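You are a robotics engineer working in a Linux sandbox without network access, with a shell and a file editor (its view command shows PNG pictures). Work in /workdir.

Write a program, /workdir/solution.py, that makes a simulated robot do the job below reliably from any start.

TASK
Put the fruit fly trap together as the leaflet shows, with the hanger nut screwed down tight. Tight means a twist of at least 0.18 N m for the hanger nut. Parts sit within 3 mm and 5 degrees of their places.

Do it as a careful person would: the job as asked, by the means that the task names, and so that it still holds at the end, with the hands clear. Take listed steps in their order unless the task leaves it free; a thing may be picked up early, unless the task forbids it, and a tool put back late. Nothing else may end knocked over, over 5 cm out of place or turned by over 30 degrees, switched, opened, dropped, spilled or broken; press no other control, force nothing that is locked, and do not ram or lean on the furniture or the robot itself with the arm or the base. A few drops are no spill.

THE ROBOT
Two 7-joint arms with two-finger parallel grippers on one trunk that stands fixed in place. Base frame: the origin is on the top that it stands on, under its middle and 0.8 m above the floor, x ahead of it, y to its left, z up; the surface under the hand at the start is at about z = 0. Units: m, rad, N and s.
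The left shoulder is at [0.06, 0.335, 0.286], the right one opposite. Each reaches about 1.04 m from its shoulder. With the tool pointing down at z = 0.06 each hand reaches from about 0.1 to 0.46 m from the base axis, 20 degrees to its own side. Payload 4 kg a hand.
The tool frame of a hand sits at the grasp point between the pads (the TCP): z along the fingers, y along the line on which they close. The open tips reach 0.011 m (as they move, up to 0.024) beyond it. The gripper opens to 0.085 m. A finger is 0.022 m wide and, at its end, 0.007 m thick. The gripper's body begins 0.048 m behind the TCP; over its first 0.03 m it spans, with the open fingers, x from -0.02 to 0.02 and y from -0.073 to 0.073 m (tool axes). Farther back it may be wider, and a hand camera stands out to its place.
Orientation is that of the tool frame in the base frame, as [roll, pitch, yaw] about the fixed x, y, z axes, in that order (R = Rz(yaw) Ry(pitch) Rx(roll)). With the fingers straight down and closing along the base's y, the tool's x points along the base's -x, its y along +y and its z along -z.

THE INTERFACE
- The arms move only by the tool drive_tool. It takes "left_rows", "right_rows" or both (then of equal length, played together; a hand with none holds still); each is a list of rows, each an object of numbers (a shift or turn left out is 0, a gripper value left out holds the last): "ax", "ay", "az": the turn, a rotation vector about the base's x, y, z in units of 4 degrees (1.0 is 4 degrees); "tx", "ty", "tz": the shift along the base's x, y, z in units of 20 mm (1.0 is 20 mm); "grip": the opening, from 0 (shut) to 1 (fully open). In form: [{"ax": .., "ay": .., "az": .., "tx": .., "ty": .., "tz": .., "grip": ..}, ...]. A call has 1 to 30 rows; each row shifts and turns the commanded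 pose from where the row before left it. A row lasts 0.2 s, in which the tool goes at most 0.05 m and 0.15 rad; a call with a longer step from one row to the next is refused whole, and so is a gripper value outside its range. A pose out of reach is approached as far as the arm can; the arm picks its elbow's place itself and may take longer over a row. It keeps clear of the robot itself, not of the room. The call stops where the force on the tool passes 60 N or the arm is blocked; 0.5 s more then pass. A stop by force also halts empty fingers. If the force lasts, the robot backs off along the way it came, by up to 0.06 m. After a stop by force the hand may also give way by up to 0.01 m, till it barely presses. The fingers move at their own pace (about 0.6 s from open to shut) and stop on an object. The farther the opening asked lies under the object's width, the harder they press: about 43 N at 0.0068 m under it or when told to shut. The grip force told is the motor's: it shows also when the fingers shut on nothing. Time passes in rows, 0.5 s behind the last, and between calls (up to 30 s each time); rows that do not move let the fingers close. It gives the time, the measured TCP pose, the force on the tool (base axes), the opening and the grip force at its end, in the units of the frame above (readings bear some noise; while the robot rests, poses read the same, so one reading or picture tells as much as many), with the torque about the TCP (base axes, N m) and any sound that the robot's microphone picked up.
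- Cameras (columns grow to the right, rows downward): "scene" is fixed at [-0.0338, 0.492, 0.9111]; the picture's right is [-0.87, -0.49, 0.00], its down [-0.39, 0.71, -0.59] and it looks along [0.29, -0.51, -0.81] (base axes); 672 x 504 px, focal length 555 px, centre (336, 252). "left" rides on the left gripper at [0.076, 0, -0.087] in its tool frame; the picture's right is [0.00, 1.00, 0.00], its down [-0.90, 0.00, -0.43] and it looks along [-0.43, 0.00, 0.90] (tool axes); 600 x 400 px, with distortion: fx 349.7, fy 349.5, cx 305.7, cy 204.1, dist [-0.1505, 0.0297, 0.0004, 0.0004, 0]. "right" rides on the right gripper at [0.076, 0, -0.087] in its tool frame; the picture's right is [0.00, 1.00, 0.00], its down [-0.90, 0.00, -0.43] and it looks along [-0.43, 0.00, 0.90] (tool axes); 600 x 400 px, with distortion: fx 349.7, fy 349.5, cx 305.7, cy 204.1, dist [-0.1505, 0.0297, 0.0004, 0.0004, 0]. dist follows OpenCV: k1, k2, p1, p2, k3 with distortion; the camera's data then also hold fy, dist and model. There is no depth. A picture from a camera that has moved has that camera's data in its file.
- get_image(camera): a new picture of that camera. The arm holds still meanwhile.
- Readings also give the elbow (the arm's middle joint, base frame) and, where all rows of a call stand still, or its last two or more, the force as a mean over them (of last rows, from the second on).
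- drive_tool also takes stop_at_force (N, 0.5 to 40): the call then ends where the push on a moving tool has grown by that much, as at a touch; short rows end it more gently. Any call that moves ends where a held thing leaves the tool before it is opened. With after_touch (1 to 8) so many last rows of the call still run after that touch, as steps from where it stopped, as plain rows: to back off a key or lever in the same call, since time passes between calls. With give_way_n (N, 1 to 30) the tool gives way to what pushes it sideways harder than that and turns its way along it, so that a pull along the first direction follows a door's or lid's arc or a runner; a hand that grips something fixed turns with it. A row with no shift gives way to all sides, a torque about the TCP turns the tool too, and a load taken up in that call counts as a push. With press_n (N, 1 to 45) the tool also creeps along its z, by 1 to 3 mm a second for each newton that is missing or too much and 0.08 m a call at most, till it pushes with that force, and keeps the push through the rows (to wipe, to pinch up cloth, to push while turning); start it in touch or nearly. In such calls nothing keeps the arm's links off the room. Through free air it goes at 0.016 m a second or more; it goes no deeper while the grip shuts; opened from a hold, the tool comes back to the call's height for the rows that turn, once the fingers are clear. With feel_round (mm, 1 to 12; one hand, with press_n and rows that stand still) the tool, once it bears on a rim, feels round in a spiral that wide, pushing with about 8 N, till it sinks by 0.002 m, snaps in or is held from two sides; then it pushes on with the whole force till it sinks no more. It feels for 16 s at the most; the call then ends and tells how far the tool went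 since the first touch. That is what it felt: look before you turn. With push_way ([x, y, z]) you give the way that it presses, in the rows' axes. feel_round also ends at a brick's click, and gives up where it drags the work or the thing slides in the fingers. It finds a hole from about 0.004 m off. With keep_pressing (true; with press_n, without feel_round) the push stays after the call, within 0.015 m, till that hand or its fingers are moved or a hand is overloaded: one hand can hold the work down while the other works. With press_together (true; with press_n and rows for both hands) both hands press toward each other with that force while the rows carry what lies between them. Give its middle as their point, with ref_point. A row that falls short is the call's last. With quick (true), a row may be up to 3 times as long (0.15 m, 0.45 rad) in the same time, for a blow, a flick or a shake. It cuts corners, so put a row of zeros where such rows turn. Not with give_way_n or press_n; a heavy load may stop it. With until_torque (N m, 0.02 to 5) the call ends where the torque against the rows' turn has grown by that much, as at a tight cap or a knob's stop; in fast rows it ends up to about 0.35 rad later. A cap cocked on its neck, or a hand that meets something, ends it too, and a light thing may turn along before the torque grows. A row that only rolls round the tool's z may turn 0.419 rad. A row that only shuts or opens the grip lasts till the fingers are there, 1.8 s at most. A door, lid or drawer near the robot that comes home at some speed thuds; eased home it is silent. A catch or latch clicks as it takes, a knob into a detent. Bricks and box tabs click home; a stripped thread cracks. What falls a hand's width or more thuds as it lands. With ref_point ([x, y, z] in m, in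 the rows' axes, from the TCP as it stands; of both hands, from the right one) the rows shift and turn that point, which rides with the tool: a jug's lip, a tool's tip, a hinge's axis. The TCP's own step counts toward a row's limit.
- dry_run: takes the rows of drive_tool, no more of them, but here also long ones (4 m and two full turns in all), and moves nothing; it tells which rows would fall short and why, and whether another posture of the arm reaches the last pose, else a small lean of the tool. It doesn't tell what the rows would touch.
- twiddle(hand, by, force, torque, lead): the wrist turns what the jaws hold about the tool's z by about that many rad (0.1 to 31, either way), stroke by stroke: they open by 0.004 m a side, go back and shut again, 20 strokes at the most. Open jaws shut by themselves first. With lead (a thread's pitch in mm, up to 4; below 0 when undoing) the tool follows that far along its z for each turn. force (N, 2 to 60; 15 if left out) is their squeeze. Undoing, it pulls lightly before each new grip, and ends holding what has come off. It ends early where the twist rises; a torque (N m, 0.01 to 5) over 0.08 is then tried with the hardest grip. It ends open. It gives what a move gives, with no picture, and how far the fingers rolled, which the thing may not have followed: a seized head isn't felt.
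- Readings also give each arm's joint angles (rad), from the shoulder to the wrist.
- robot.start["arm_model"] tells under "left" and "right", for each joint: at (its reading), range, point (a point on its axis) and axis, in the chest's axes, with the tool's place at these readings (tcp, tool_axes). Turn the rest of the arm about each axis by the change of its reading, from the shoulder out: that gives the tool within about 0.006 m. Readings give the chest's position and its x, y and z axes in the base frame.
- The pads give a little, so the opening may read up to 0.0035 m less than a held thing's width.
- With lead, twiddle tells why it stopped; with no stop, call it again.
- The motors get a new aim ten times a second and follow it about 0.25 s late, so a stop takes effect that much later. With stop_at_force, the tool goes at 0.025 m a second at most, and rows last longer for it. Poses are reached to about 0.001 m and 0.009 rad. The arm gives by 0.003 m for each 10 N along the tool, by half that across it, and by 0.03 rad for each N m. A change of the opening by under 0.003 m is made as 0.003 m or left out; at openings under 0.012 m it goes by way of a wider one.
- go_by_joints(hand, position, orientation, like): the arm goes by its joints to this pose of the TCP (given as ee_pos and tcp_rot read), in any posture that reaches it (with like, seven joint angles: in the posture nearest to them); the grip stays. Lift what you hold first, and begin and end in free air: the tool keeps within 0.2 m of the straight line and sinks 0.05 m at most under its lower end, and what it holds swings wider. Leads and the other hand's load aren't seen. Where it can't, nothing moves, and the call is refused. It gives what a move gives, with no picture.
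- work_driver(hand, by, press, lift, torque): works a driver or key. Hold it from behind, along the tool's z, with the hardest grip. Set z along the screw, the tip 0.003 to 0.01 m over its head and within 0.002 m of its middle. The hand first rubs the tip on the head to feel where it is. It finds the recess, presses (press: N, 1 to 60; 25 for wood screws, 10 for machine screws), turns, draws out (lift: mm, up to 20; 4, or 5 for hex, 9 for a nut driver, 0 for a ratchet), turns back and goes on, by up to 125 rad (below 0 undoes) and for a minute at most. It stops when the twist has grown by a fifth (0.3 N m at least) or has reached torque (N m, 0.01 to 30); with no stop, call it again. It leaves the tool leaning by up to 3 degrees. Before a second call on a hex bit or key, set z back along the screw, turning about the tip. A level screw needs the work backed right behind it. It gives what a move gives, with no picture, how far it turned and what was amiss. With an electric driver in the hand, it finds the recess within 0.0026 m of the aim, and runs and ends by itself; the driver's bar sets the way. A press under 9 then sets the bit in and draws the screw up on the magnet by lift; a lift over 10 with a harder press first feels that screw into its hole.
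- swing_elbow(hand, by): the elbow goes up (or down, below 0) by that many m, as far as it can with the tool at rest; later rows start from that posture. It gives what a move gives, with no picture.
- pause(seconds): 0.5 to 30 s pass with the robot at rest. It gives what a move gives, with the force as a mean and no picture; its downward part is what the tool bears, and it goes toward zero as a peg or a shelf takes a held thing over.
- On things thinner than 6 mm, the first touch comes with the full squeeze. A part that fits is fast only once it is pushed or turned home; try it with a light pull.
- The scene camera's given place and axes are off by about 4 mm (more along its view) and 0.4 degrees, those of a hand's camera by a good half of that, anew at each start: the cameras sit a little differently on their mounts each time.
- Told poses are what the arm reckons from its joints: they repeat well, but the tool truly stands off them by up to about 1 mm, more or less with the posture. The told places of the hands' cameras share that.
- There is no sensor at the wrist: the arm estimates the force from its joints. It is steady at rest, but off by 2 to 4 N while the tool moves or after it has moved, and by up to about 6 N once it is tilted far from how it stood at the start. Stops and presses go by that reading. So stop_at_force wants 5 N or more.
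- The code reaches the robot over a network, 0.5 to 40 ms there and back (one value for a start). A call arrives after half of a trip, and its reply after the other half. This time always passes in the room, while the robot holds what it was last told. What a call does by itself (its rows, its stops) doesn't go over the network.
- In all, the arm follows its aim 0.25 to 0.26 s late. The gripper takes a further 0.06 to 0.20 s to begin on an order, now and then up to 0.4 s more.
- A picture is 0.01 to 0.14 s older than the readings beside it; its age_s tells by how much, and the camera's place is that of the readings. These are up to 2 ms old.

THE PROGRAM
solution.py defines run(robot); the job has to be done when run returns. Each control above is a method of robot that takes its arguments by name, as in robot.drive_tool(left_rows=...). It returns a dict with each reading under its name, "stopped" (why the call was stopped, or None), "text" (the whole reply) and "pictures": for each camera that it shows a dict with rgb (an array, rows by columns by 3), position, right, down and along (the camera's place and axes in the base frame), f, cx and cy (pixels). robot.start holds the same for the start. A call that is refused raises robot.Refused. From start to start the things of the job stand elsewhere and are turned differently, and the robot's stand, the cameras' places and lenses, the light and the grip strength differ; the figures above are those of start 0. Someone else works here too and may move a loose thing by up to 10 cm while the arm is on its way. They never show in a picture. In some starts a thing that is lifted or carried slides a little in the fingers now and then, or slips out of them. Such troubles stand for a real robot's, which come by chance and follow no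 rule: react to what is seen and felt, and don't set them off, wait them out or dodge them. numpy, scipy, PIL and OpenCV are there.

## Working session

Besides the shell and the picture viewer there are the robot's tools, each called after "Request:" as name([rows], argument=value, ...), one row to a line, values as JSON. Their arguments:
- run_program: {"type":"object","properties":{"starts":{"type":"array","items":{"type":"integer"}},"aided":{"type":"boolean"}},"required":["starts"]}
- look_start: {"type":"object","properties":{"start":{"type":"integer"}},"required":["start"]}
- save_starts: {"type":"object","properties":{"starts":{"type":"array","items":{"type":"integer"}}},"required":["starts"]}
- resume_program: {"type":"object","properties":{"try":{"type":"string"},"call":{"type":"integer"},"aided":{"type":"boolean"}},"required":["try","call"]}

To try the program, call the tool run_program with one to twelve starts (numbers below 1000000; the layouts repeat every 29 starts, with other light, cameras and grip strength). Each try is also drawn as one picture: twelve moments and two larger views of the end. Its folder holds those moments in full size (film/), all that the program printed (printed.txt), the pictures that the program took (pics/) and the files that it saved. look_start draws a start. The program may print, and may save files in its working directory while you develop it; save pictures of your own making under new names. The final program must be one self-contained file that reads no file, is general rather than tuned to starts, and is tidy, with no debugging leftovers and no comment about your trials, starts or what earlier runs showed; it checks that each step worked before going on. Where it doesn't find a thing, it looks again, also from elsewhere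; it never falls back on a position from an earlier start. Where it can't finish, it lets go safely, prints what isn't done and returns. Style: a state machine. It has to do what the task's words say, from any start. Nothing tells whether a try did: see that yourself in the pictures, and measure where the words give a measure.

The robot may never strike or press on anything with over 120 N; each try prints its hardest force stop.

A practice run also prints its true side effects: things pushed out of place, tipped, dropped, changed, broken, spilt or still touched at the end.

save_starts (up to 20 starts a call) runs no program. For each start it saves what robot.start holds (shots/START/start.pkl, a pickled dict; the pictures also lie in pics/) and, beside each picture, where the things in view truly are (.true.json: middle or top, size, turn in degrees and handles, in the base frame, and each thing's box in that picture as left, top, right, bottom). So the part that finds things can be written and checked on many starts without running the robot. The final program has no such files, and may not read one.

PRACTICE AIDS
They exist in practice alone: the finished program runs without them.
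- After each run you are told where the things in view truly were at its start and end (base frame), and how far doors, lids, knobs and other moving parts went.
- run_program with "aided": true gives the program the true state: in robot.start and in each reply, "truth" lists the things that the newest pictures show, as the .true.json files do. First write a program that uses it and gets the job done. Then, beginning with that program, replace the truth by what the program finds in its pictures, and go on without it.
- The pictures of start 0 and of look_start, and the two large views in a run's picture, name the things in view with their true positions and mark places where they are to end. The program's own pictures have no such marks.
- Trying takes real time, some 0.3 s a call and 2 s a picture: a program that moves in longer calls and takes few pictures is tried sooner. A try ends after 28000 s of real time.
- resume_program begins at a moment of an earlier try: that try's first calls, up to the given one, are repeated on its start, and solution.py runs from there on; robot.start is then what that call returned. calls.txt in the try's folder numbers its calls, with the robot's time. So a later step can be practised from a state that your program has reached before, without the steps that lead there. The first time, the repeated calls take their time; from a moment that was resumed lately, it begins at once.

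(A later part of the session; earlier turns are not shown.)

Request:
run_program(starts=[2,4,5,9,10,11,12,13,15,17,18,19], aided=true)

```text
start 2: the program ran to its end; ended at 915 s after 432 calls; force stops 0; side effects: none; picture: runs/030_start2/film.png
truly, at the start (base frame, m): strainer disc middle [0.285, -0.195, 0.027], turned -90.0 degrees; lure holder middle [0.33, -0.288, 0.025], turned -90.0 degrees; lure ring middle [0.157, -0.225, 0.015], turned 86.0 degrees; trap sleeve middle [0.323, 0.195, 0.049], turned -87.0 degrees; entry plate middle [0.285, -0.075, 0.031], turned -90.0 degrees; rain shield middle [0.295, 0.318, 0.033], turned -90.0 degrees; hanger nut middle [0.192, 0.471, 0.014], turned 97.0 degrees; pouch top middle [0.519, -0.057, 0.127]; trap leaflet middle [0.483, 0.274, 0.167], turned -91.0 degrees; sack top middle [0.704, -0.195, 0.332]; mycorrhizae pouch middle [0.459, -0.022, 0.054], turned -121.0 degrees; worm castings sack middle [0.643, -0.171, 0.106], turned -125.0 degrees; trap leaflet stand middle [0.478, 0.275, 0.017], turned -90.0 degrees; trap base middle [0.285, 0.055, 0.094], turned -90.0 degrees; measuring spoon middle [0.51, 0.106, 0.004], turned -25.0 degrees; trap work board middle [0.285, 0.055, 0.008], turned -90.0 degrees
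truly, at the end (base frame, m): strainer disc middle [0.288, 0.064, 0.043], turned 107.0 degrees; lure holder middle [0.289, 0.064, 0.065], turned 123.0 degrees; trap sleeve middle [0.288, 0.063, 0.079], turned -114.0 degrees; rain shield middle [0.287, 0.064, 0.143], turned -113.0 degrees; hanger nut middle [0.288, 0.064, 0.18], turned -81.0 degrees; grow bag rim middle [0.129, 0.636, 0.193]; open grow bag middle [0.129, 0.636, 0.077], turned -90.0 degrees; small spray bottle middle [0.27, -0.885, 0.112], turned 110.0 degrees
strainer disc: in place
lure holder: in place
lure ring: in place
sleeve: in place
entry plate: in place
rain shield: in place
hanger nut, set_down: the right arm was stopped: stopped (right hand): the held thing left the tool; the commanded pose is now the measured one
hanger nut: in place
The trap is together and the hanger nut is tight.

start 4: the program ran to its end; ended at 974 s after 433 calls; force stops 0; side effects: none; picture: runs/030_start4/film.png
truly, at the start (base frame, m): lure holder middle [0.33, -0.288, 0.025], turned -90.0 degrees; lure ring middle [0.272, -0.278, 0.031], turned 149.0 degrees; trap sleeve middle [0.242, 0.173, 0.049], turned -164.0 degrees; entry plate middle [0.285, -0.075, 0.031], turned -90.0 degrees; rain shield middle [0.308, 0.309, 0.033], turned 95.0 degrees; hanger nut middle [0.34, 0.411, 0.029], turned 73.0 degrees; trap leaflet middle [0.483, 0.274, 0.167], turned -91.0 degrees; pouch top middle [0.519, -0.057, 0.127]; mycorrhizae pouch middle [0.459, -0.022, 0.054], turned -121.0 degrees; sack top middle [0.704, -0.195, 0.332]; measuring spoon middle [0.51, 0.106, 0.004], turned -25.0 degrees; trap base middle [0.285, 0.055, 0.094], turned -90.0 degrees; trap leaflet stand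 middle [0.478, 0.275, 0.017], turned -90.0 degrees; trap work board middle [0.285, 0.055, 0.008], turned -90.0 degrees; worm castings sack middle [0.643, -0.171, 0.106], turned -125.0 degrees; bottle cap middle [0.833, 0.13, 0.321], turned -87.0 degrees
truly, at the end (base frame, m): strainer disc middle [0.292, 0.054, 0.043], turned 78.0 degrees; lure holder middle [0.292, 0.053, 0.065], turned 127.0 degrees; lure ring middle [0.292, 0.053, 0.074], turned 125.0 degrees; trap sleeve middle [0.292, 0.053, 0.079], turned -173.0 degrees; entry plate middle [0.291, 0.053, 0.123], turned 110.0 degrees; rain shield middle [0.291, 0.054, 0.143], turned -168.0 degrees; hanger nut middle [0.291, 0.054, 0.18], turned -115.0 degrees; grow bag rim middle [0.129, 0.636, 0.193]; open grow bag middle [0.129, 0.636, 0.077], turned -90.0 degrees; small spray bottle middle [0.27, -0.885, 0.112], turned 110.0 degrees; ball of twine middle [0.29, -0.73, 0.035], turned -90.0 degrees
strainer disc: in place
lure holder: in place
lure ring: in place
sleeve: in place
entry plate: in place
rain shield: in place
hanger nut: in place
The trap is together and the hanger nut is tight.

start 5: the program ran to its end; ended at 904 s after 420 calls; force stops 0; side effects: none; picture: runs/030_start5/film.png
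truly, at the start (base frame, m): strainer disc middle [0.278, -0.132, 0.027], turned 94.0 degrees; lure holder middle [0.33, -0.238, 0.025], turned -90.0 degrees; lure ring middle [0.154, -0.194, 0.015], turned -82.0 degrees; trap sleeve middle [0.285, 0.233, 0.049], turned -90.0 degrees; entry plate middle [0.285, -0.025, 0.031], turned -90.0 degrees; rain shield middle [0.295, 0.368, 0.033], turned -90.0 degrees; hanger nut middle [0.268, 0.555, 0.014], turned -101.0 degrees; trap leaflet middle [0.483, 0.324, 0.167], turned -91.0 degrees; pouch top middle [0.519, -0.007, 0.127]; trap leaflet stand middle [0.478, 0.325, 0.017], turned -90.0 degrees; mycorrhizae pouch middle [0.459, 0.028, 0.054], turned -121.0 degrees; trap base middle [0.285, 0.105, 0.094], turned -90.0 degrees; sack top middle [0.704, -0.145, 0.332]; trap work board middle [0.285, 0.105, 0.008], turned -90.0 degrees; measuring spoon middle [0.51, 0.156, 0.004], turned -25.0 degrees; worm castings sack middle [0.643, -0.121, 0.106], turned -125.0 degrees
truly, at the end (base frame, m): strainer disc middle [0.285, 0.105, 0.043], turned 95.0 degrees; lure holder middle [0.285, 0.105, 0.065], turned 151.0 degrees; trap sleeve middle [0.285, 0.106, 0.079], turned -91.0 degrees; rain shield middle [0.285, 0.105, 0.143], turned -13.0 degrees; hanger nut middle [0.268, 0.555, 0.014], turned -101.0 degrees; grow bag rim middle [0.129, 0.686, 0.193]; open grow bag middle [0.129, 0.686, 0.077], turned -90.0 degrees; small spray bottle middle [0.27, -0.835, 0.112], turned 110.0 degrees
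strainer disc: in place
lure holder, grasp: the fingers met something on the way down
lure holder: in place
lure ring, grasp: the fingers met something on the way down
lure ring, approach: the left arm fell short of its goal
lure ring, grasp: the left arm was stopped: stopped in row 5 (left hand): the held thing left the tool; the commanded pose is now the measured one
lure ring: in place
sleeve: in place
entry plate: in place
rain shield: in place
hanger nut, approach: no pose of either hand will do
hanger nut, approach: no pose of either hand will do
hanger nut, approach: no pose of either hand will do
hanger nut, approach: no pose of either hand will do
hanger nut, approach: no pose of either hand will do
hanger nut, approach: no pose of either hand will do
hanger nut, approach: no pose of either hand will do
hanger nut, approach: no pose of either hand will do
hanger nut, approach: no pose of either hand will do
Not done: hanger nut.

start 9: the program ran to its end; ended at 846 s after 411 calls; force stops 0; side effects: none; picture: runs/030_start9/film.png
truly, at the start (base frame, m): strainer disc middle [0.285, -0.195, 0.027], turned -90.0 degrees; lure holder middle [0.267, -0.283, 0.025], turned -170.0 degrees; lure ring middle [0.191, -0.245, 0.031], turned -162.0 degrees; trap sleeve middle [0.285, 0.183, 0.049], turned -90.0 degrees; entry plate middle [0.285, -0.075, 0.031], turned -90.0 degrees; rain shield middle [0.295, 0.318, 0.033], turned -90.0 degrees; hanger nut middle [0.285, 0.405, 0.029], turned -81.0 degrees; trap leaflet middle [0.483, 0.274, 0.167], turned -91.0 degrees; sack top middle [0.704, -0.195, 0.332]; pouch top middle [0.519, -0.057, 0.127]; mycorrhizae pouch middle [0.459, -0.022, 0.054], turned -121.0 degrees; trap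 leaflet stand middle [0.478, 0.275, 0.017], turned -90.0 degrees; trap base middle [0.285, 0.055, 0.094], turned -90.0 degrees; worm castings sack middle [0.643, -0.171, 0.106], turned -125.0 degrees; trap work board middle [0.285, 0.055, 0.008], turned -90.0 degrees; bottle cap middle [0.833, 0.13, 0.321], turned -87.0 degrees
truly, at the end (base frame, m): strainer disc middle [0.295, 0.048, 0.043], turned 98.0 degrees; trap sleeve middle [0.294, 0.048, 0.079], turned -108.0 degrees; rain shield middle [0.295, 0.048, 0.143], turned -111.0 degrees; hanger nut middle [0.295, 0.048, 0.18], turned 149.0 degrees; grow bag rim middle [0.129, 0.636, 0.193]; open grow bag middle [0.129, 0.636, 0.077], turned -90.0 degrees; small spray bottle middle [0.27, -0.885, 0.112], turned 110.0 degrees; ball of twine middle [0.29, -0.73, 0.035], turned -90.0 degrees
strainer disc: in place
lure holder: in place
lure ring: in place
sleeve: in place
entry plate: in place
rain shield: in place
hanger nut: in place
The trap is together and the hanger nut is tight.

start 10: the program ran to its end; ended at 971 s after 481 calls; force stops 0; side effects: none; picture: runs/030_start10/film.png
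truly, at the start (base frame, m): strainer disc middle [0.285, -0.145, 0.027], turned -90.0 degrees; lure holder middle [0.307, -0.231, 0.025], turned -49.0 degrees; lure ring middle [0.199, -0.172, 0.031], turned -20.0 degrees; trap sleeve middle [0.253, 0.229, 0.049], turned -30.0 degrees; entry plate middle [0.266, -0.022, 0.031], turned 13.0 degrees; rain shield middle [0.295, 0.368, 0.033], turned -90.0 degrees; hanger nut middle [0.22, 0.488, 0.029], turned 138.0 degrees; trap leaflet middle [0.483, 0.324, 0.167], turned -91.0 degrees; pouch top middle [0.519, -0.007, 0.127]; trap leaflet stand middle [0.478, 0.325, 0.017], turned -90.0 degrees; trap base middle [0.285, 0.105, 0.094], turned -90.0 degrees; sack top middle [0.704, -0.145, 0.332]; mycorrhizae pouch middle [0.459, 0.028, 0.054], turned -121.0 degrees; measuring spoon middle [0.51, 0.156, 0.004], turned -25.0 degrees; trap work board middle [0.285, 0.105, 0.008], turned -90.0 degrees; worm castings sack middle [0.643, -0.121, 0.106], turned -125.0 degrees
truly, at the end (base frame, m): strainer disc middle [0.296, 0.104, 0.043], turned -106.0 degrees; lure holder middle [0.297, 0.103, 0.065], turned -98.0 degrees; trap sleeve middle [0.296, 0.104, 0.079], turned -49.0 degrees; rain shield middle [0.296, 0.104, 0.143], turned -89.0 degrees; hanger nut middle [0.296, 0.104, 0.18], turned 132.0 degrees; grow bag rim middle [0.129, 0.686, 0.193]; open grow bag middle [0.129, 0.686, 0.077], turned -90.0 degrees; small spray bottle middle [0.27, -0.835, 0.112], turned 110.0 degrees
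strainer disc: in place
lure holder, grasp: it is not between the fingers
lure holder: in place
lure ring: in place
sleeve: in place
entry plate: in place
rain shield: in place
hanger nut: in place
The trap is together and the hanger nut is tight.

start 11: the program ran to its end; ended at 920 s after 448 calls; force stops 0; side effects: none; picture: runs/030_start11/film.png
truly, at the start (base frame, m): strainer disc middle [0.285, -0.095, 0.027], turned -90.0 degrees; lure holder middle [0.33, -0.188, 0.025], turned -90.0 degrees; lure ring middle [0.16, -0.163, 0.015], turned -97.0 degrees; trap sleeve middle [0.285, 0.283, 0.049], turned -90.0 degrees; entry plate middle [0.241, 0.02, 0.031], turned -176.0 degrees; rain shield middle [0.218, 0.433, 0.033], turned 170.0 degrees; hanger nut middle [0.209, 0.22, 0.029], turned -93.0 degrees; sack top middle [0.704, -0.095, 0.332]; pouch top middle [0.519, 0.043, 0.127]; trap leaflet middle [0.483, 0.374, 0.167], turned -91.0 degrees; worm castings sack middle [0.643, -0.071, 0.106], turned -125.0 degrees; mycorrhizae pouch middle [0.459, 0.078, 0.054], turned -121.0 degrees; trap base middle [0.285, 0.155, 0.094], turned -90.0 degrees; measuring spoon middle [0.51, 0.206, 0.004], turned -25.0 degrees; trap leaflet stand middle [0.478, 0.375, 0.017], turned -90.0 degrees; trap work board middle [0.285, 0.155, 0.008], turned -90.0 degrees
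truly, at the end (base frame, m): strainer disc middle [0.294, 0.152, 0.043], turned -109.0 degrees; lure holder middle [0.294, 0.152, 0.065], turned 100.0 degrees; trap sleeve middle [0.294, 0.152, 0.079], turned -91.0 degrees; rain shield middle [0.294, 0.153, 0.143], turned 166.0 degrees; hanger nut middle [0.294, 0.152, 0.18], turned 137.0 degrees; grow bag rim middle [0.129, 0.736, 0.193]; open grow bag middle [0.129, 0.736, 0.077], turned -90.0 degrees; small spray bottle middle [0.27, -0.785, 0.112], turned 110.0 degrees; ball of twine middle [0.29, -0.63, 0.035], turned -90.0 degrees
strainer disc: in place
lure holder: in place
lure ring: in place
sleeve: in place
entry plate: in place
rain shield: in place
hanger nut: in place
The trap is together and the hanger nut is tight.

start 12: the program ran to its end; ended at 1029 s after 475 calls; force stops 0; side effects: none; picture: runs/030_start12/film.png
truly, at the start (base frame, m): strainer disc middle [0.242, -0.195, 0.027], turned 46.0 degrees; lure holder middle [0.33, -0.288, 0.025], turned -90.0 degrees; lure ring middle [0.157, -0.331, 0.015], turned -84.0 degrees; trap sleeve middle [0.274, 0.172, 0.049], turned -179.0 degrees; entry plate middle [0.285, -0.075, 0.031], turned -90.0 degrees; rain shield middle [0.219, 0.303, 0.033], turned 89.0 degrees; trap leaflet middle [0.483, 0.274, 0.167], turned -91.0 degrees; pouch top middle [0.519, -0.057, 0.127]; sack top middle [0.704, -0.195, 0.332]; trap leaflet stand middle [0.478, 0.275, 0.017], turned -90.0 degrees; measuring spoon middle [0.51, 0.106, 0.004], turned -25.0 degrees; mycorrhizae pouch middle [0.459, -0.022, 0.054], turned -121.0 degrees; worm castings sack middle [0.643, -0.171, 0.106], turned -125.0 degrees; bottle cap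 middle [0.833, 0.13, 0.321], turned -87.0 degrees; trap base middle [0.285, 0.055, 0.094], turned -90.0 degrees; full water bottle middle [0.833, 0.13, 0.163], turned -87.0 degrees
truly, at the end (base frame, m): strainer disc middle [0.289, 0.052, 0.043], turned -169.0 degrees; trap sleeve middle [0.288, 0.053, 0.079], turned 102.0 degrees; rain shield middle [0.289, 0.052, 0.143], turned 37.0 degrees; hanger nut middle [0.289, 0.052, 0.18], turned -152.0 degrees; grow bag rim middle [0.129, 0.636, 0.193]; open grow bag middle [0.129, 0.636, 0.077], turned -90.0 degrees; small spray bottle middle [0.27, -0.885, 0.112], turned 110.0 degrees; ball of twine middle [0.29, -0.73, 0.035], turned -90.0 degrees
strainer disc: in place
lure holder: in place
lure ring: in place
sleeve: in place
entry plate: in place
rain shield: in place
hanger nut: in place
The trap is together and the hanger nut is tight.

start 13: the program ran to its end; ended at 1057 s after 550 calls; force stops 0; side effects: none; picture: runs/030_start13/film.png
truly, at the start (base frame, m): strainer disc middle [0.285, -0.245, 0.027], turned -90.0 degrees; lure holder middle [0.194, -0.251, 0.025], turned 0.0 degrees; lure ring middle [0.203, -0.307, 0.031], turned -148.0 degrees; trap sleeve middle [0.232, 0.132, 0.049], turned 130.0 degrees; entry plate middle [0.285, -0.125, 0.031], turned -90.0 degrees; rain shield middle [0.295, 0.268, 0.033], turned -90.0 degrees; hanger nut middle [0.306, 0.364, 0.029], turned 14.0 degrees; trap leaflet middle [0.483, 0.224, 0.167], turned -91.0 degrees; trap leaflet stand middle [0.478, 0.225, 0.017], turned -90.0 degrees; pouch top middle [0.519, -0.107, 0.127]; sack top middle [0.704, -0.245, 0.332]; mycorrhizae pouch middle [0.459, -0.072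, 0.054], turned -121.0 degrees; trap base middle [0.285, 0.005, 0.094], turned -90.0 degrees; trap work board middle [0.285, 0.005, 0.008], turned -90.0 degrees; worm castings sack middle [0.643, -0.221, 0.106], turned -125.0 degrees; potting scoop middle [0.335, -0.47, 0.021], turned -28.0 degrees
truly, at the end (base frame, m): strainer disc middle [0.289, 0.006, 0.043], turned 157.0 degrees; trap sleeve middle [0.289, 0.006, 0.079], turned 131.0 degrees; rain shield middle [0.289, 0.005, 0.143], turned -93.0 degrees; hanger nut middle [0.215, -0.176, 0.026], turned 143.0 degrees; grow bag rim middle [0.129, 0.586, 0.193]; small spray bottle trigger middle [0.28, -0.964, 0.18], turned to -0.0 degrees (shut 0.0, open 20.0); open grow bag middle [0.129, 0.586, 0.077], turned -90.0 degrees; small spray bottle middle [0.27, -0.935, 0.112], turned 110.0 degrees; ball of twine middle [0.29, -0.78, 0.035], turned -90.0 degrees; plant label middle [0.27, -0.615, 0.001], turned -75.0 degrees
truly, parts that move: small spray bottle trigger turns from 0 (shut) to 20 (open) degrees: -0 at the start, -0 to -0 on the way, -0 at the end
strainer disc: in place
lure holder: in place
lure ring, grasp: it is not between the fingers
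lure ring: in place
sleeve: in place
entry plate: in place
rain shield: in place
hanger nut, grasp: the left arm was stopped: stopped in row 6 (left hand): the held thing left the tool; the commanded pose is now the measured one
hanger nut, locate: the hanger nut is not to be seen
hanger nut, inspect: it is not on the trap
hanger nut, approach: no pose of either hand will do
hanger nut, approach: it is not where it was seen
hanger nut, approach: no pose of either hand will do
hanger nut, approach: it is not where it was seen
hanger nut, locate: the hanger nut is not to be seen
hanger nut, inspect: it is not on the trap
Not done: hanger nut.

start 15: the program ran to its end; ended at 849 s after 402 calls; force stops 0; side effects: none; picture: runs/030_start15/film.png
truly, at the start (base frame, m): strainer disc middle [0.285, -0.245, 0.027], turned -90.0 degrees; lure holder middle [0.193, -0.14, 0.025], turned -37.0 degrees; lure ring middle [0.154, -0.222, 0.015], turned -82.0 degrees; trap sleeve middle [0.226, 0.134, 0.049], turned 177.0 degrees; entry plate middle [0.285, -0.125, 0.031], turned -90.0 degrees; hanger nut middle [0.341, 0.158, 0.029], turned 117.0 degrees; potting scoop middle [0.335, -0.47, 0.021], turned -28.0 degrees; pouch top middle [0.519, -0.107, 0.127]; measuring jug middle [0.5, -0.66, 0.073], turned -130.0 degrees; trap leaflet middle [0.483, 0.224, 0.167], turned -91.0 degrees; sack top middle [0.704, -0.245, 0.332]; mycorrhizae pouch middle [0.459, -0.072, 0.054], turned -121.0 degrees; worm castings sack middle [0.643, -0.221, 0.106], turned -125.0 degrees; plant label middle [0.27, -0.615, 0.001], turned -75.0 degrees; bottle cap middle [0.833, 0.08, 0.321], turned -87.0 degrees; trap base middle [0.285, 0.005, 0.094],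 turned -90.0 degrees
truly, at the end (base frame, m): trap sleeve middle [0.291, 0.007, 0.079], turned 156.0 degrees; rain shield middle [0.291, 0.008, 0.143], turned -175.0 degrees; hanger nut middle [0.291, 0.007, 0.18], turned 135.0 degrees; grow bag rim middle [0.129, 0.586, 0.193]; open grow bag middle [0.129, 0.586, 0.077], turned -90.0 degrees; small spray bottle middle [0.27, -0.935, 0.112], turned 110.0 degrees; plant label middle [0.27, -0.615, 0.001], turned -75.0 degrees
strainer disc: in place
lure holder: in place
lure ring: in place
sleeve: in place
entry plate: in place
rain shield: in place
hanger nut: in place
The trap is together and the hanger nut is tight.

start 17: the program ran to its end; ended at 677 s after 337 calls; force stops 0; side effects: none; picture: runs/030_start17/film.png
truly, at the start (base frame, m): strainer disc middle [0.285, -0.195, 0.027], turned -90.0 degrees; lure holder middle [0.179, -0.23, 0.02], turned -56.0 degrees; lure ring middle [0.25, -0.269, 0.031], turned 78.0 degrees; trap sleeve middle [0.228, 0.167, 0.049], turned 87.0 degrees; entry plate middle [0.261, -0.07, 0.031], turned 169.0 degrees; rain shield middle [0.21, 0.314, 0.033], turned -166.0 degrees; hanger nut middle [0.34, 0.414, 0.029], turned 176.0 degrees; trap leaflet middle [0.483, 0.274, 0.167], turned -91.0 degrees; pouch top middle [0.519, -0.057, 0.127]; sack top middle [0.704, -0.195, 0.332]; worm castings sack middle [0.643, -0.171, 0.106], turned -125.0 degrees; mycorrhizae pouch middle [0.459, -0.022, 0.054], turned -121.0 degrees; trap leaflet stand middle [0.478, 0.275, 0.017], turned -90.0 degrees; potting scoop middle [0.335, -0.42, 0.021], turned -28.0 degrees; bottle cap middle [0.833, 0.13, 0.321], turned -87.0 degrees;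 trap base middle [0.285, 0.055, 0.094], turned -90.0 degrees
truly, at the end (base frame, m): strainer disc middle [0.287, 0.055, 0.043], turned 133.0 degrees; lure holder middle [0.287, 0.054, 0.065], turned -20.0 degrees; lure ring middle [0.287, 0.055, 0.074], turned 78.0 degrees; trap sleeve middle [0.142, 0.146, 0.045], turned 90.0 degrees; entry plate middle [0.261, -0.07, 0.031], turned 169.0 degrees; rain shield middle [0.21, 0.314, 0.033], turned -166.0 degrees; hanger nut middle [0.339, 0.411, 0.029], turned -95.0 degrees; grow bag rim middle [0.129, 0.636, 0.193]; open grow bag middle [0.129, 0.636, 0.077], turned -90.0 degrees; small spray bottle middle [0.27, -0.885, 0.112], turned 110.0 degrees; ball of twine middle [0.29, -0.73, 0.035], turned -90.0 degrees
strainer disc: in place
lure holder: in place
lure ring: in place
sleeve, align: the left arm was stopped: stopped in row 4 (left hand): the held thing left the tool; the commanded pose is now the measured one
sleeve, locate: the sleeve is not to be seen
sleeve, inspect: it is not on the trap
sleeve, locate: the sleeve is not to be seen
sleeve, inspect: it is not on the trap
sleeve, locate: the sleeve is not to be seen
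sleeve, inspect: it is not on the trap
sleeve, locate: the sleeve is not to be seen
sleeve, inspect: it is not on the trap
Not done: sleeve, entry plate, rain shield, hanger nut.

start 18: the program ran to its end; ended at 931 s after 420 calls; force stops 0; side effects: none; picture: runs/030_start18/film.png
truly, at the start (base frame, m): strainer disc middle [0.235, -0.195, 0.027], turned -90.0 degrees; lure ring middle [0.221, -0.278, 0.031], turned 154.0 degrees; trap sleeve middle [0.16, 0.165, 0.049], turned 179.0 degrees; entry plate middle [0.235, -0.075, 0.031], turned -90.0 degrees; rain shield middle [0.245, 0.318, 0.033], turned -90.0 degrees; hanger nut middle [0.149, 0.413, 0.029], turned -152.0 degrees; sack top middle [0.654, -0.195, 0.332]; worm castings sack middle [0.593, -0.171, 0.106], turned -125.0 degrees; pouch top middle [0.469, -0.057, 0.127]; trap leaflet middle [0.433, 0.274, 0.167], turned -91.0 degrees; mycorrhizae pouch middle [0.409, -0.022, 0.054], turned -121.0 degrees; measuring spoon middle [0.46, 0.106, 0.004], turned -25.0 degrees; trap leaflet stand middle [0.428, 0.275, 0.017], turned -90.0 degrees; trap base middle [0.235, 0.055, 0.094], turned -90.0 degrees; part-used water bottle middle [0.802, -0.04, 0.163], turned -122.0 degrees; trap work board middle [0.235, 0.055, 0.008], turned -90.0 degrees
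truly, at the end (base frame, m): trap sleeve middle [0.239, 0.053, 0.079], turned 164.0 degrees; rain shield middle [0.237, 0.054, 0.143], turned -90.0 degrees; hanger nut middle [0.148, 0.415, 0.029], turned 118.0 degrees; grow bag rim middle [0.079, 0.636, 0.193]; open grow bag middle [0.079, 0.636, 0.077], turned -90.0 degrees; small spray bottle middle [0.22, -0.885, 0.112], turned 110.0 degrees; ball of twine middle [0.24, -0.73, 0.035], turned -90.0 degrees; plant label middle [0.22, -0.565, 0.001], turned -75.0 degrees
strainer disc: in place
lure holder, set_down: the right arm fell short of its goal
lure holder, set_down: the hand met something on its way down
lure holder: in place
lure ring: in place
sleeve: in place
entry plate: in place
rain shield, align: the right arm was stopped: stopped in row 6 (right hand): the held thing left the tool; the commanded pose is now the measured one
rain shield: in place
hanger nut, approach: no pose of either hand will do
hanger nut, approach: no pose of either hand will do
hanger nut, approach: no pose of either hand will do
hanger nut, approach: no pose of either hand will do
hanger nut, approach: no pose of either hand will do
hanger nut, approach: no pose of either hand will do
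hanger nut, approach: no pose of either hand will do
hanger nut, approach: no pose of either hand will do
hanger nut, approach: no pose of either hand will do
Not done: hanger nut.

start 19: the program ran to its end; ended at 926 s after 445 calls; force stops 0; side effects: none; picture: runs/030_start19/film.png
truly, at the start (base frame, m): strainer disc middle [0.235, -0.195, 0.027], turned -90.0 degrees; lure holder middle [0.28, -0.288, 0.025], turned -90.0 degrees; lure ring middle [0.193, -0.288, 0.031], turned -90.0 degrees; trap sleeve middle [0.189, 0.187, 0.049], turned -100.0 degrees; entry plate middle [0.198, -0.075, 0.031], turned 33.0 degrees; rain shield middle [0.245, 0.318, 0.033], turned -90.0 degrees; hanger nut middle [0.156, 0.347, 0.029], turned 96.0 degrees; trap leaflet middle [0.433, 0.274, 0.167], turned -91.0 degrees; pouch top middle [0.469, -0.057, 0.127]; sack top middle [0.654, -0.195, 0.332]; mycorrhizae pouch middle [0.409, -0.022, 0.054], turned -121.0 degrees; measuring spoon middle [0.46, 0.106, 0.004], turned -25.0 degrees; trap leaflet stand middle [0.428, 0.275, 0.017], turned -90.0 degrees; trap base middle [0.235, 0.055, 0.094], turned -90.0 degrees; worm castings sack middle [0.593, -0.171, 0.106], turned -125.0 degrees; bottle cap middle [0.783, 0.13, 0.321], turned -87.0 degrees
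truly, at the end (base frame, m): strainer disc middle [0.245, 0.049, 0.043], turned -94.0 degrees; lure holder middle [0.245, 0.05, 0.065], turned 131.0 degrees; lure ring middle [0.244, 0.05, 0.074], turned -124.0 degrees; trap sleeve middle [0.244, 0.049, 0.079], turned -117.0 degrees; entry plate middle [0.244, 0.049, 0.123], turned 16.0 degrees; rain shield middle [0.244, 0.049, 0.143], turned -95.0 degrees; hanger nut middle [0.244, 0.049, 0.18], turned 96.0 degrees; grow bag rim middle [0.079, 0.636, 0.193]; open grow bag middle [0.079, 0.636, 0.077], turned -90.0 degrees; small spray bottle middle [0.22, -0.885, 0.112], turned 110.0 degrees; ball of twine middle [0.24, -0.73, 0.035], turned -90.0 degrees; plant label middle [0.22, -0.565, 0.001], turned -75.0 degrees
strainer disc: in place
lure holder: in place
lure ring: in place
sleeve: in place
entry plate: in place
rain shield: in place
hanger nut: in place
The trap is together and the hanger nut is tight.
```

```bash
cd /workdir
grep -l BUG runs/030_*/log.txt; echo ---13; awk '/STATE approach hanger/{f=1} f' runs/030_start13/log.txt | grep -v "go_by\|drive" | cut -c1-170 | head -70
```

```text
---13
[309   581] STATE approach hanger nut right 37 cost 0.2 cpu 59 real 962 board [290.3, 7.1]
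[320   606]   search [67, 68] hanger nut sup 0.69 [306.0, 367.9, 28.6] t90 ERR [-0.0, 0.9, -0.4] tilt 90/90
[320   606] STATE grasp hanger nut left 90 cost 8.2 cpu 63 real 988 board 
[324   616]   fit grasp [69] hanger nut sup 0.53 [288.4, 362.9, 28.2] d [0.2, -0.4, -0.4] t89.9 ERR [0.2, 0.5, -0.8] tilt 90/90 
[326   620] STATE set_down hanger nut left 90 cost 8.2 cpu 63 real 1005 board 
[327   620]   fit measure_held [70] hanger nut sup 0.31 [292.8, 344.1, 127.9] d [0.1, 1.3, -0.6] t89.8 ERR [-0.4, 2.7, -2.0] tilt 90/90 
[327   620]   fit measure_held [70] hanger nut sup 0.32 [295.1, 343.9, 128.0] d [-0.2, 0.8, 0.3] t89.8 ERR [2.0, 2.5, -2.0] tilt 90/90 
[327   620]   fit measure_held [70] hanger nut sup 0.32 [295.1, 344.4, 128.0] d [0.1, -0.5, 0.4] t89.9 ERR [1.9, 2.9, -2.0] tilt 90/90 
[327   620]   fit measure_held [70] hanger nut sup 0.27 [296.1, 347.1, 125.3] d [-0.4, 1.2, 1.0] t89.8 ERR [2.9, 5.8, -4.7] tilt 90/90 
[332   634]   fit measure_held [71] hanger nut sup 0.52 [221.7, -147.7, 131.5] d [-1.4, 0.0, 2.0] t89.8 ERR [1.5, 1.0, -0.4] tilt 90/90 
[332   634]   fit measure_held [71] hanger nut sup 0.49 [220.9, -147.8, 131.6] d [-0.1, -1.2, 1.3] t90.1 ERR [0.7, 0.7, -0.5] tilt 90/90 
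[332   634]   fit measure_held [71] hanger nut sup 0.48 [221.7, -147.1, 130.8] d [1.3, -2.9, 4.4] t90.0 ERR [1.5, 1.6, -1.1] tilt 90/90 
[332   634]   fit measure_held [71] hanger nut sup 0.45 [221.1, -141.7, 121.3] d [-0.5, 0.3, -1.1] t90.1 ERR [0.9, 7.0, -10.8] tilt 90/90 
[337   644] STATE approach hanger nut left 90 cost 8.1 cpu 66 real 1057 board [290.3, 7.1]
[346   660]   search [72, 73] hanger nut sup 0.61 [240.0, -145.5, 28.5] t90 ERR [1.0, 0.5, -0.5] tilt 90/90
[346   660] STATE grasp hanger nut left 64 cost 4.1 cpu 68 real 1073 board 
[350   669]   fit grasp [74] hanger nut sup 0.67 [220.6, -150.4, 27.8] d [-1.5, -0.4, -0.7] t89.8 ERR [-0.5, 0.1, -1.1] tilt 90/90 
[353   674] STATE set_down hanger nut left 64 cost 4.1 cpu 68 real 1087 board 
[354   674]   fit measure_held [75] hanger nut sup 0.66 [234.0, -148.4, 128.0] d [0.9, -0.2, -0.0] t89.6 ERR [-0.2, 0.2, -0.9] tilt 90/90 
[354   674]   fit measure_held [75] hanger nut sup 0.66 [234.0, -148.4, 128.0] d [0.9, -0.2, -0.0] t89.6 ERR [-0.2, 0.2, -0.9] tilt 90/90 
[354   674]   fit measure_held [75] hanger nut sup 0.63 [231.8, -148.6, 127.2] d [1.6, 0.3, 0.5] t90.7 ERR [-2.3, -0.2, -2.1] tilt 91/90 
[354   674]   fit measure_held [75] hanger nut sup 0.58 [230.1, -149.1, 126.6] d [1.1, 0.1, 3.3] t92.3 ERR [-4.0, -0.8, -3.2] tilt 92/90 
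[361   690]   fit measure_held [76] hanger nut sup 0.67 [214.9, -149.5, 115.1] d [0.2, 0.1, -0.5] t0.5 ERR [1.0, 0.6, 0.5] tilt 1/0 
[361   690]   fit measure_held [76] hanger nut sup 0.67 [214.9, -149.5, 115.1] d [0.2, 0.1, -0.5] t0.5 ERR [1.0, 0.6, 0.5] tilt 1/0 
[361   690]   fit measure_held [76] hanger nut sup 0.63 [215.5, -149.2, 113.3] d [-1.4, -0.1, 1.0] t1.6 ERR [2.0, 0.9, -1.3] tilt 2/0 
[361   690]   fit measure_held [76] hanger nut sup 0.49 [219.1, -148.5, 109.2] d [-0.2, -0.0, 0.1] t0.4 ERR [5.2, 1.5, -5.4] tilt 0/0 
[366   700] STATE approach hanger nut left 64 cost 1.1 cpu 70 real 1134 board [290.3, 7.1]
[376   718]   search [77, 78] hanger nut sup 0.74 [239.3, -142.8, 33.2] t0 ERR [0.3, 1.2, -0.8] tilt 0/0
[376   718] STATE grasp hanger nut left 0 cost 0.1 cpu 71 real 1153 board 
[380   727]   fit grasp [79] hanger nut sup 0.77 [239.1, -142.8, 14.6] d [-0.2, 0.0, -0.3] t0.1 ERR [0.1, 1.2, -1.0] tilt 0/0 
[382   730] PRINT hanger nut, grasp: the left arm was stopped: stopped in row 6 (left hand): the held thing left the tool; the commanded pose is now the measured one
[382   730] STATE recover hanger nut left 0 cost 0.1 cpu 71 real 1165 board 
[386   734] STATE approach hanger nut left 0 cost 0.1 cpu 71 real 1169 board [290.3, 7.1]
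[386   734] STATE locate hanger nut left 0 cost 0.1 cpu 71 real 1169 board 
[389   736]   search [80] hanger nut sup 0.51 [219.6, -171.9, 28.8] t90 ERR [4.6, 4.1, 2.8] tilt 90/118
[392   741]   search [80, 81] hanger nut sup 0.51 [219.6, -171.9, 28.8] t90 ERR [4.6, 4.1, 2.8] tilt 90/118
[395   746]   search [81, 82] hanger nut sup 0.39 [61.9, 24.5, 13.9] t90 ERR [-153.1, 200.5, -12.1] tilt 90/118
[398   750]   search [82, 83] hanger nut sup 0.39 [108.3, 358.8, 13.9] t90 ERR [-106.7, 534.8, -12.1] tilt 90/118
[401   754]   search [83, 84] hanger nut sup 0.51 [378.9, 260.7, 28.9] t90 ERR [163.9, 436.7, 2.9] tilt 90/118
[407   773]   search [85] hanger nut sup 0.43 [220.3, -170.9, 28.9] t90 ERR [5.3, 5.1, 2.9] tilt 90/118
[410   777]   search [85, 86] hanger nut sup 0.43 [218.8, -167.6, 33.5] t0 ERR [3.8, 8.4, 7.5] tilt 0/118
[413   781]   search [86, 87] hanger nut sup 0.49 [231.0, -174.0, 33.5] t0 ERR [16.0, 2.0, 7.5] tilt 0/118
[416   786]   search [87, 88] hanger nut sup 0.49 [220.7, -169.3, 37.0] t6 ERR [5.7, 6.7, 11.0] tilt 6/118
[416   786] PRINT hanger nut, locate: the hanger nut is not to be seen
[416   786] STATE recover hanger nut right  cost 0.0 cpu 82 real 1231 board 
[418   789] STATE inspect hanger nut right  cost 0.0 cpu 82 real 1234 board 
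[423   794]   fit find_trap [89, 90] base sup 0.59 [290.3, 5.5, 15.1] d [0.5, 0.2, 0.1] t0.0 ERR [2.3, 0.5, 0.6] tilt 0/0 
[423   794]   fit find_trap [89, 90] base sup 0.59 [290.3, 5.5, 15.1] d [0.5, 0.2, 0.1] t0.0 ERR [2.3, 0.5, 0.6] tilt 0/0 
[423   794]   fit find_trap [89, 90] base sup 0.48 [290.3, 5.5, 15.3] d [0.5, 0.3, 0.3] t0.0 ERR [2.3, 0.5, 0.8] tilt 0/0 
[423   794]   fit find_trap [89, 90] base sup 0.48 [290.3, 5.5, 15.3] d [0.5, 0.3, 0.3] t0.0 ERR [2.3, 0.5, 0.8] tilt 0/0 
[423   794] PRINT hanger nut, inspect: it is not on the trap
[423   794] STATE recover hanger nut right  cost 0.0 cpu 84 real 1242 board 
[424   797] STATE approach hanger nut right  cost 0.0 cpu 84 real 1243 board [290.3, 7.1]
[424   797] STATE locate hanger nut right  cost 0.0 cpu 84 real 1243 board 
[427   800]   search [91] hanger nut sup 0.53 [384.4, 222.8, 13.8] t96 ERR [169.4, 398.8, -12.2] tilt 96/118
[427   800] STATE approach hanger nut right  cost 0.1 cpu 86 real 1248 board [290.3, 7.1]
[427   800] PRINT hanger nut, approach: no pose of either hand will do
[427   800] STATE recover hanger nut right  cost 0.1 cpu 86 real 1248 board 
[428   802] STATE locate hanger nut right  cost 0.1 cpu 86 real 1250 board 
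[431   806]   search [92] hanger nut sup 0.50 [229.6, 461.6, 13.8] t90 ERR [14.6, 637.6, -12.2] tilt 90/118
[434   811]   search [92, 93] hanger nut sup 0.50 [229.6, 461.6, 13.8] t90 ERR [14.6, 637.6, -12.2] tilt 90/118
[437   816]   search [93, 94] hanger nut sup 0.54 [218.0, -175.0, 28.9] t90 ERR [3.0, 1.0, 2.9] tilt 90/118
[437   816] STATE approach hanger nut right  cost 0.1 cpu 88 real 1267 board [290.3, 7.1]
[445   829]   search [95, 96] hanger nut sup 0.43 [221.5, -168.6, 39.8] t1 ERR [6.5, 7.4, 13.8] tilt 1/118
[452   838]   search [97, 98] hanger nut sup 0.45 [223.1, -174.5, 28.8] t90 ERR [8.1, 1.5, 2.8] tilt 90/118
[452   838] PRINT hanger nut, approach: it is not where it was seen
[452   838] STATE recover hanger nut right  cost 0.3 cpu 91 real 1291 board 
[453   840] STATE locate hanger nut right  cost 0.3 cpu 91 real 1292 board 
[456   848]   search [99] hanger nut sup 0.45 [252.8, -413.0, 13.8] t90 ERR [37.8, -237.0, -12.2] tilt 90/118
[459   851]   search [99, 100] hanger nut sup 0.50 [63.9, 7.3, 9.1] t98 ERR [-151.1, 183.3, -16.9] tilt 98/118
```

```bash
cd /workdir && for s in 5 18; do echo --- $s; grep "search.*hanger nut" runs/030_start$s/log.txt | cut -c1-150 | head -8; done; echo --- 17;  awk '/STATE grasp sleeve/{f=1} f' runs/030_start17/log.txt | cut -c1-200 | head -24
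```

```text
--- 5
[ 51   118]   search [6, 7] hanger nut sup 0.68 [267.7, 555.2, 13.9] t90 ERR [-0.3, 0.2, -0.1] tilt 90/90
[ 51   118]   search [12, 13] hanger nut sup 0.37 [63.1, 9.2, 13.9] t90 ERR [-204.9, -545.8, -0.1] tilt 90/90
[272   567]   search [56, 57] hanger nut sup 0.31 [220.5, 424.7, 28.9] t90 ERR [-47.5, -130.3, 14.9] tilt 90/90
[344   718]   search [72, 73] hanger nut sup 0.73 [268.2, 555.3, 13.9] t90 ERR [0.2, 0.3, -0.1] tilt 90/90
[377   782]   search [80] hanger nut sup 0.49 [255.5, 562.6, 13.7] t90 ERR [-12.5, 7.6, -0.3] tilt 90/90
[380   789]   search [80, 81] hanger nut sup 0.63 [268.2, 555.2, 13.8] t90 ERR [0.2, 0.2, -0.2] tilt 90/90
[385   804]   search [82] hanger nut sup 0.63 [268.3, 555.0, 13.7] t90 ERR [0.3, -0.0, -0.3] tilt 90/90
[389   809]   search [83] hanger nut sup 0.66 [268.6, 555.7, 13.8] t90 ERR [0.6, 0.7, -0.2] tilt 90/90
--- 18
[ 52   116]   search [6, 7] hanger nut sup 0.69 [148.4, 412.2, 29.0] t90 ERR [-0.6, -0.8, -0.0] tilt 90/90
[ 52   116]   search [12, 13] hanger nut sup 0.46 [287.4, -79.2, 28.7] t90 ERR [138.4, -492.2, -0.3] tilt 90/90
[213   470]   search [46, 47] hanger nut sup 0.51 [147.8, 410.0, 28.8] t90 ERR [-0.2, -5.0, -0.2] tilt 90/90
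[285   588]   search [62, 63] hanger nut sup 0.65 [147.0, 414.8, 29.0] t90 ERR [-1.0, -0.2, 0.0] tilt 90/90
[305   624]   search [66, 67] hanger nut sup 0.63 [147.1, 414.8, 29.0] t90 ERR [-0.9, -0.2, -0.0] tilt 90/90
[339   678]   search [74] hanger nut sup 0.41 [189.4, -20.2, 28.9] t90 ERR [41.4, -435.2, -0.1] tilt 90/90
[342   682]   search [74, 75] hanger nut sup 0.46 [209.3, -353.8, 13.8] t90 ERR [61.3, -768.8, -15.2] tilt 90/90
[345   689]   search [75, 76] hanger nut sup 0.47 [209.2, -353.8, 13.8] t90 ERR [61.2, -768.8, -15.2] tilt 90/90
--- 17
[170   342] STATE grasp sleeve left 22 cost 0.5 cpu 37 real 521 board 
[171   345]    drive l  grip [322.0, 149.7, 207.9] h-135 F [-1.7, 1.1, 2.3] Tz 0.02 op 0.0221 
[173   351]    drive l {'stop_at_force': 6}  [262.9, 141.1, 87.7] h-135 F [-1.3, -1.3, 1.5] Tz -0.06 op 0.0221 
[174   351]   fit grasp [40] sleeve sup 0.48 [228.8, 168.2, 15.1] d [0.1, 0.2, 0.0] t0.1 ERR [0.8, 1.2, 0.1] tilt 0/0 
[175   353]    drive l  grip [262.9, 141.1, 87.8] h-135 F [-0.7, -1.4, 1.4] Tz -0.09 op 0.0048 
[176   354] STATE align sleeve left 22 cost 0.5 cpu 37 real 536 board 
[180   358]    drive l   [300.0, 67.7, 265.0] h-135 F [-1.0, 1.1, 1.8] Tz -0.01 op 0.0 stopped in row 4 (left hand): the held thing left the tool; the commanded pose is now the measured one
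[180   358] PRINT sleeve, align: the left arm was stopped: stopped in row 4 (left hand): the held thing left the tool; the commanded pose is now the measured one
[180   358] STATE recover sleeve left 22 cost 0.1 cpu 37 real 543 board 
[182   360]    drive l  grip [300.0, 67.6, 264.9] h-135 F [-1.7, 0.4, 0.5] Tz -0.18 op 0.0221 
[182   360] STATE locate sleeve left 22 cost 0.1 cpu 37 real 545 board 
[183   364]    go_by l   [267.4, 34.6, 264.8] h-135 F [-1.1, 0.3, 0.3] Tz -0.03 op 0.0221 
[186   367]    go_by l   [223.1, 165.4, 265.5] h-135 F [0.4, -0.3, 0.2] Tz -0.02 op 0.0221 
[189   371]    go_by l   [255.8, 341.9, 264.9] h-90 F [-0.8, -0.9, 0.9] Tz -0.01 op 0.0221 
[192   378]    go_by l   [190.1, 315.5, 264.7] h-15 F [0.2, 0.1, 2.0] Tz 0.02 op 0.0221 
[194   379]   search [44, 45] sleeve sup 0.21 [48.5, 75.6, 40.6] t11 ERR [-93.5, -70.4, -4.4] tilt 11/90
[195   385]    go_by l   [190.4, 95.6, 265.1] h-15 F [-1.8, 0.9, 0.9] Tz -0.07 op 0.0221 
[198   392]    go_by l   [145.3, 418.2, 422.5] h-8 F [-0.8, 0.0, 0.3] Tz -0.01 op 0.0221 
[199   395]    go_by l   [99.4, 739.9, 379.7] h0 F [-0.6, -0.2, 1.4] Tz -0.05 op 0.0221 
[201   403]    go_by r   [302.2, -82.0, 265.3] h-0 F [1.3, 0.6, -0.4] Tz 0.01 op 0.04 
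[204   408]    go_by r   [301.9, -271.8, 264.9] h-0 F [1.1, 1.2, 1.4] Tz 0.08 op 0.04 
[207   412]    go_by r   [192.0, -211.4, 265.2] h-0 F [2.1, 0.6, -0.4] Tz -0.11 op 0.04 
[209   413]   search [48, 49] sleeve sup 0.20 [47.9, -36.1, 34.0] t0 ERR [-94.1, -182.1, -11.0] tilt 0/90
[210   417]    go_by r   [191.9, 8.7, 265.3] h0 F [-0.3, -0.3, -0.7] Tz -0.01 op 0.04 
```

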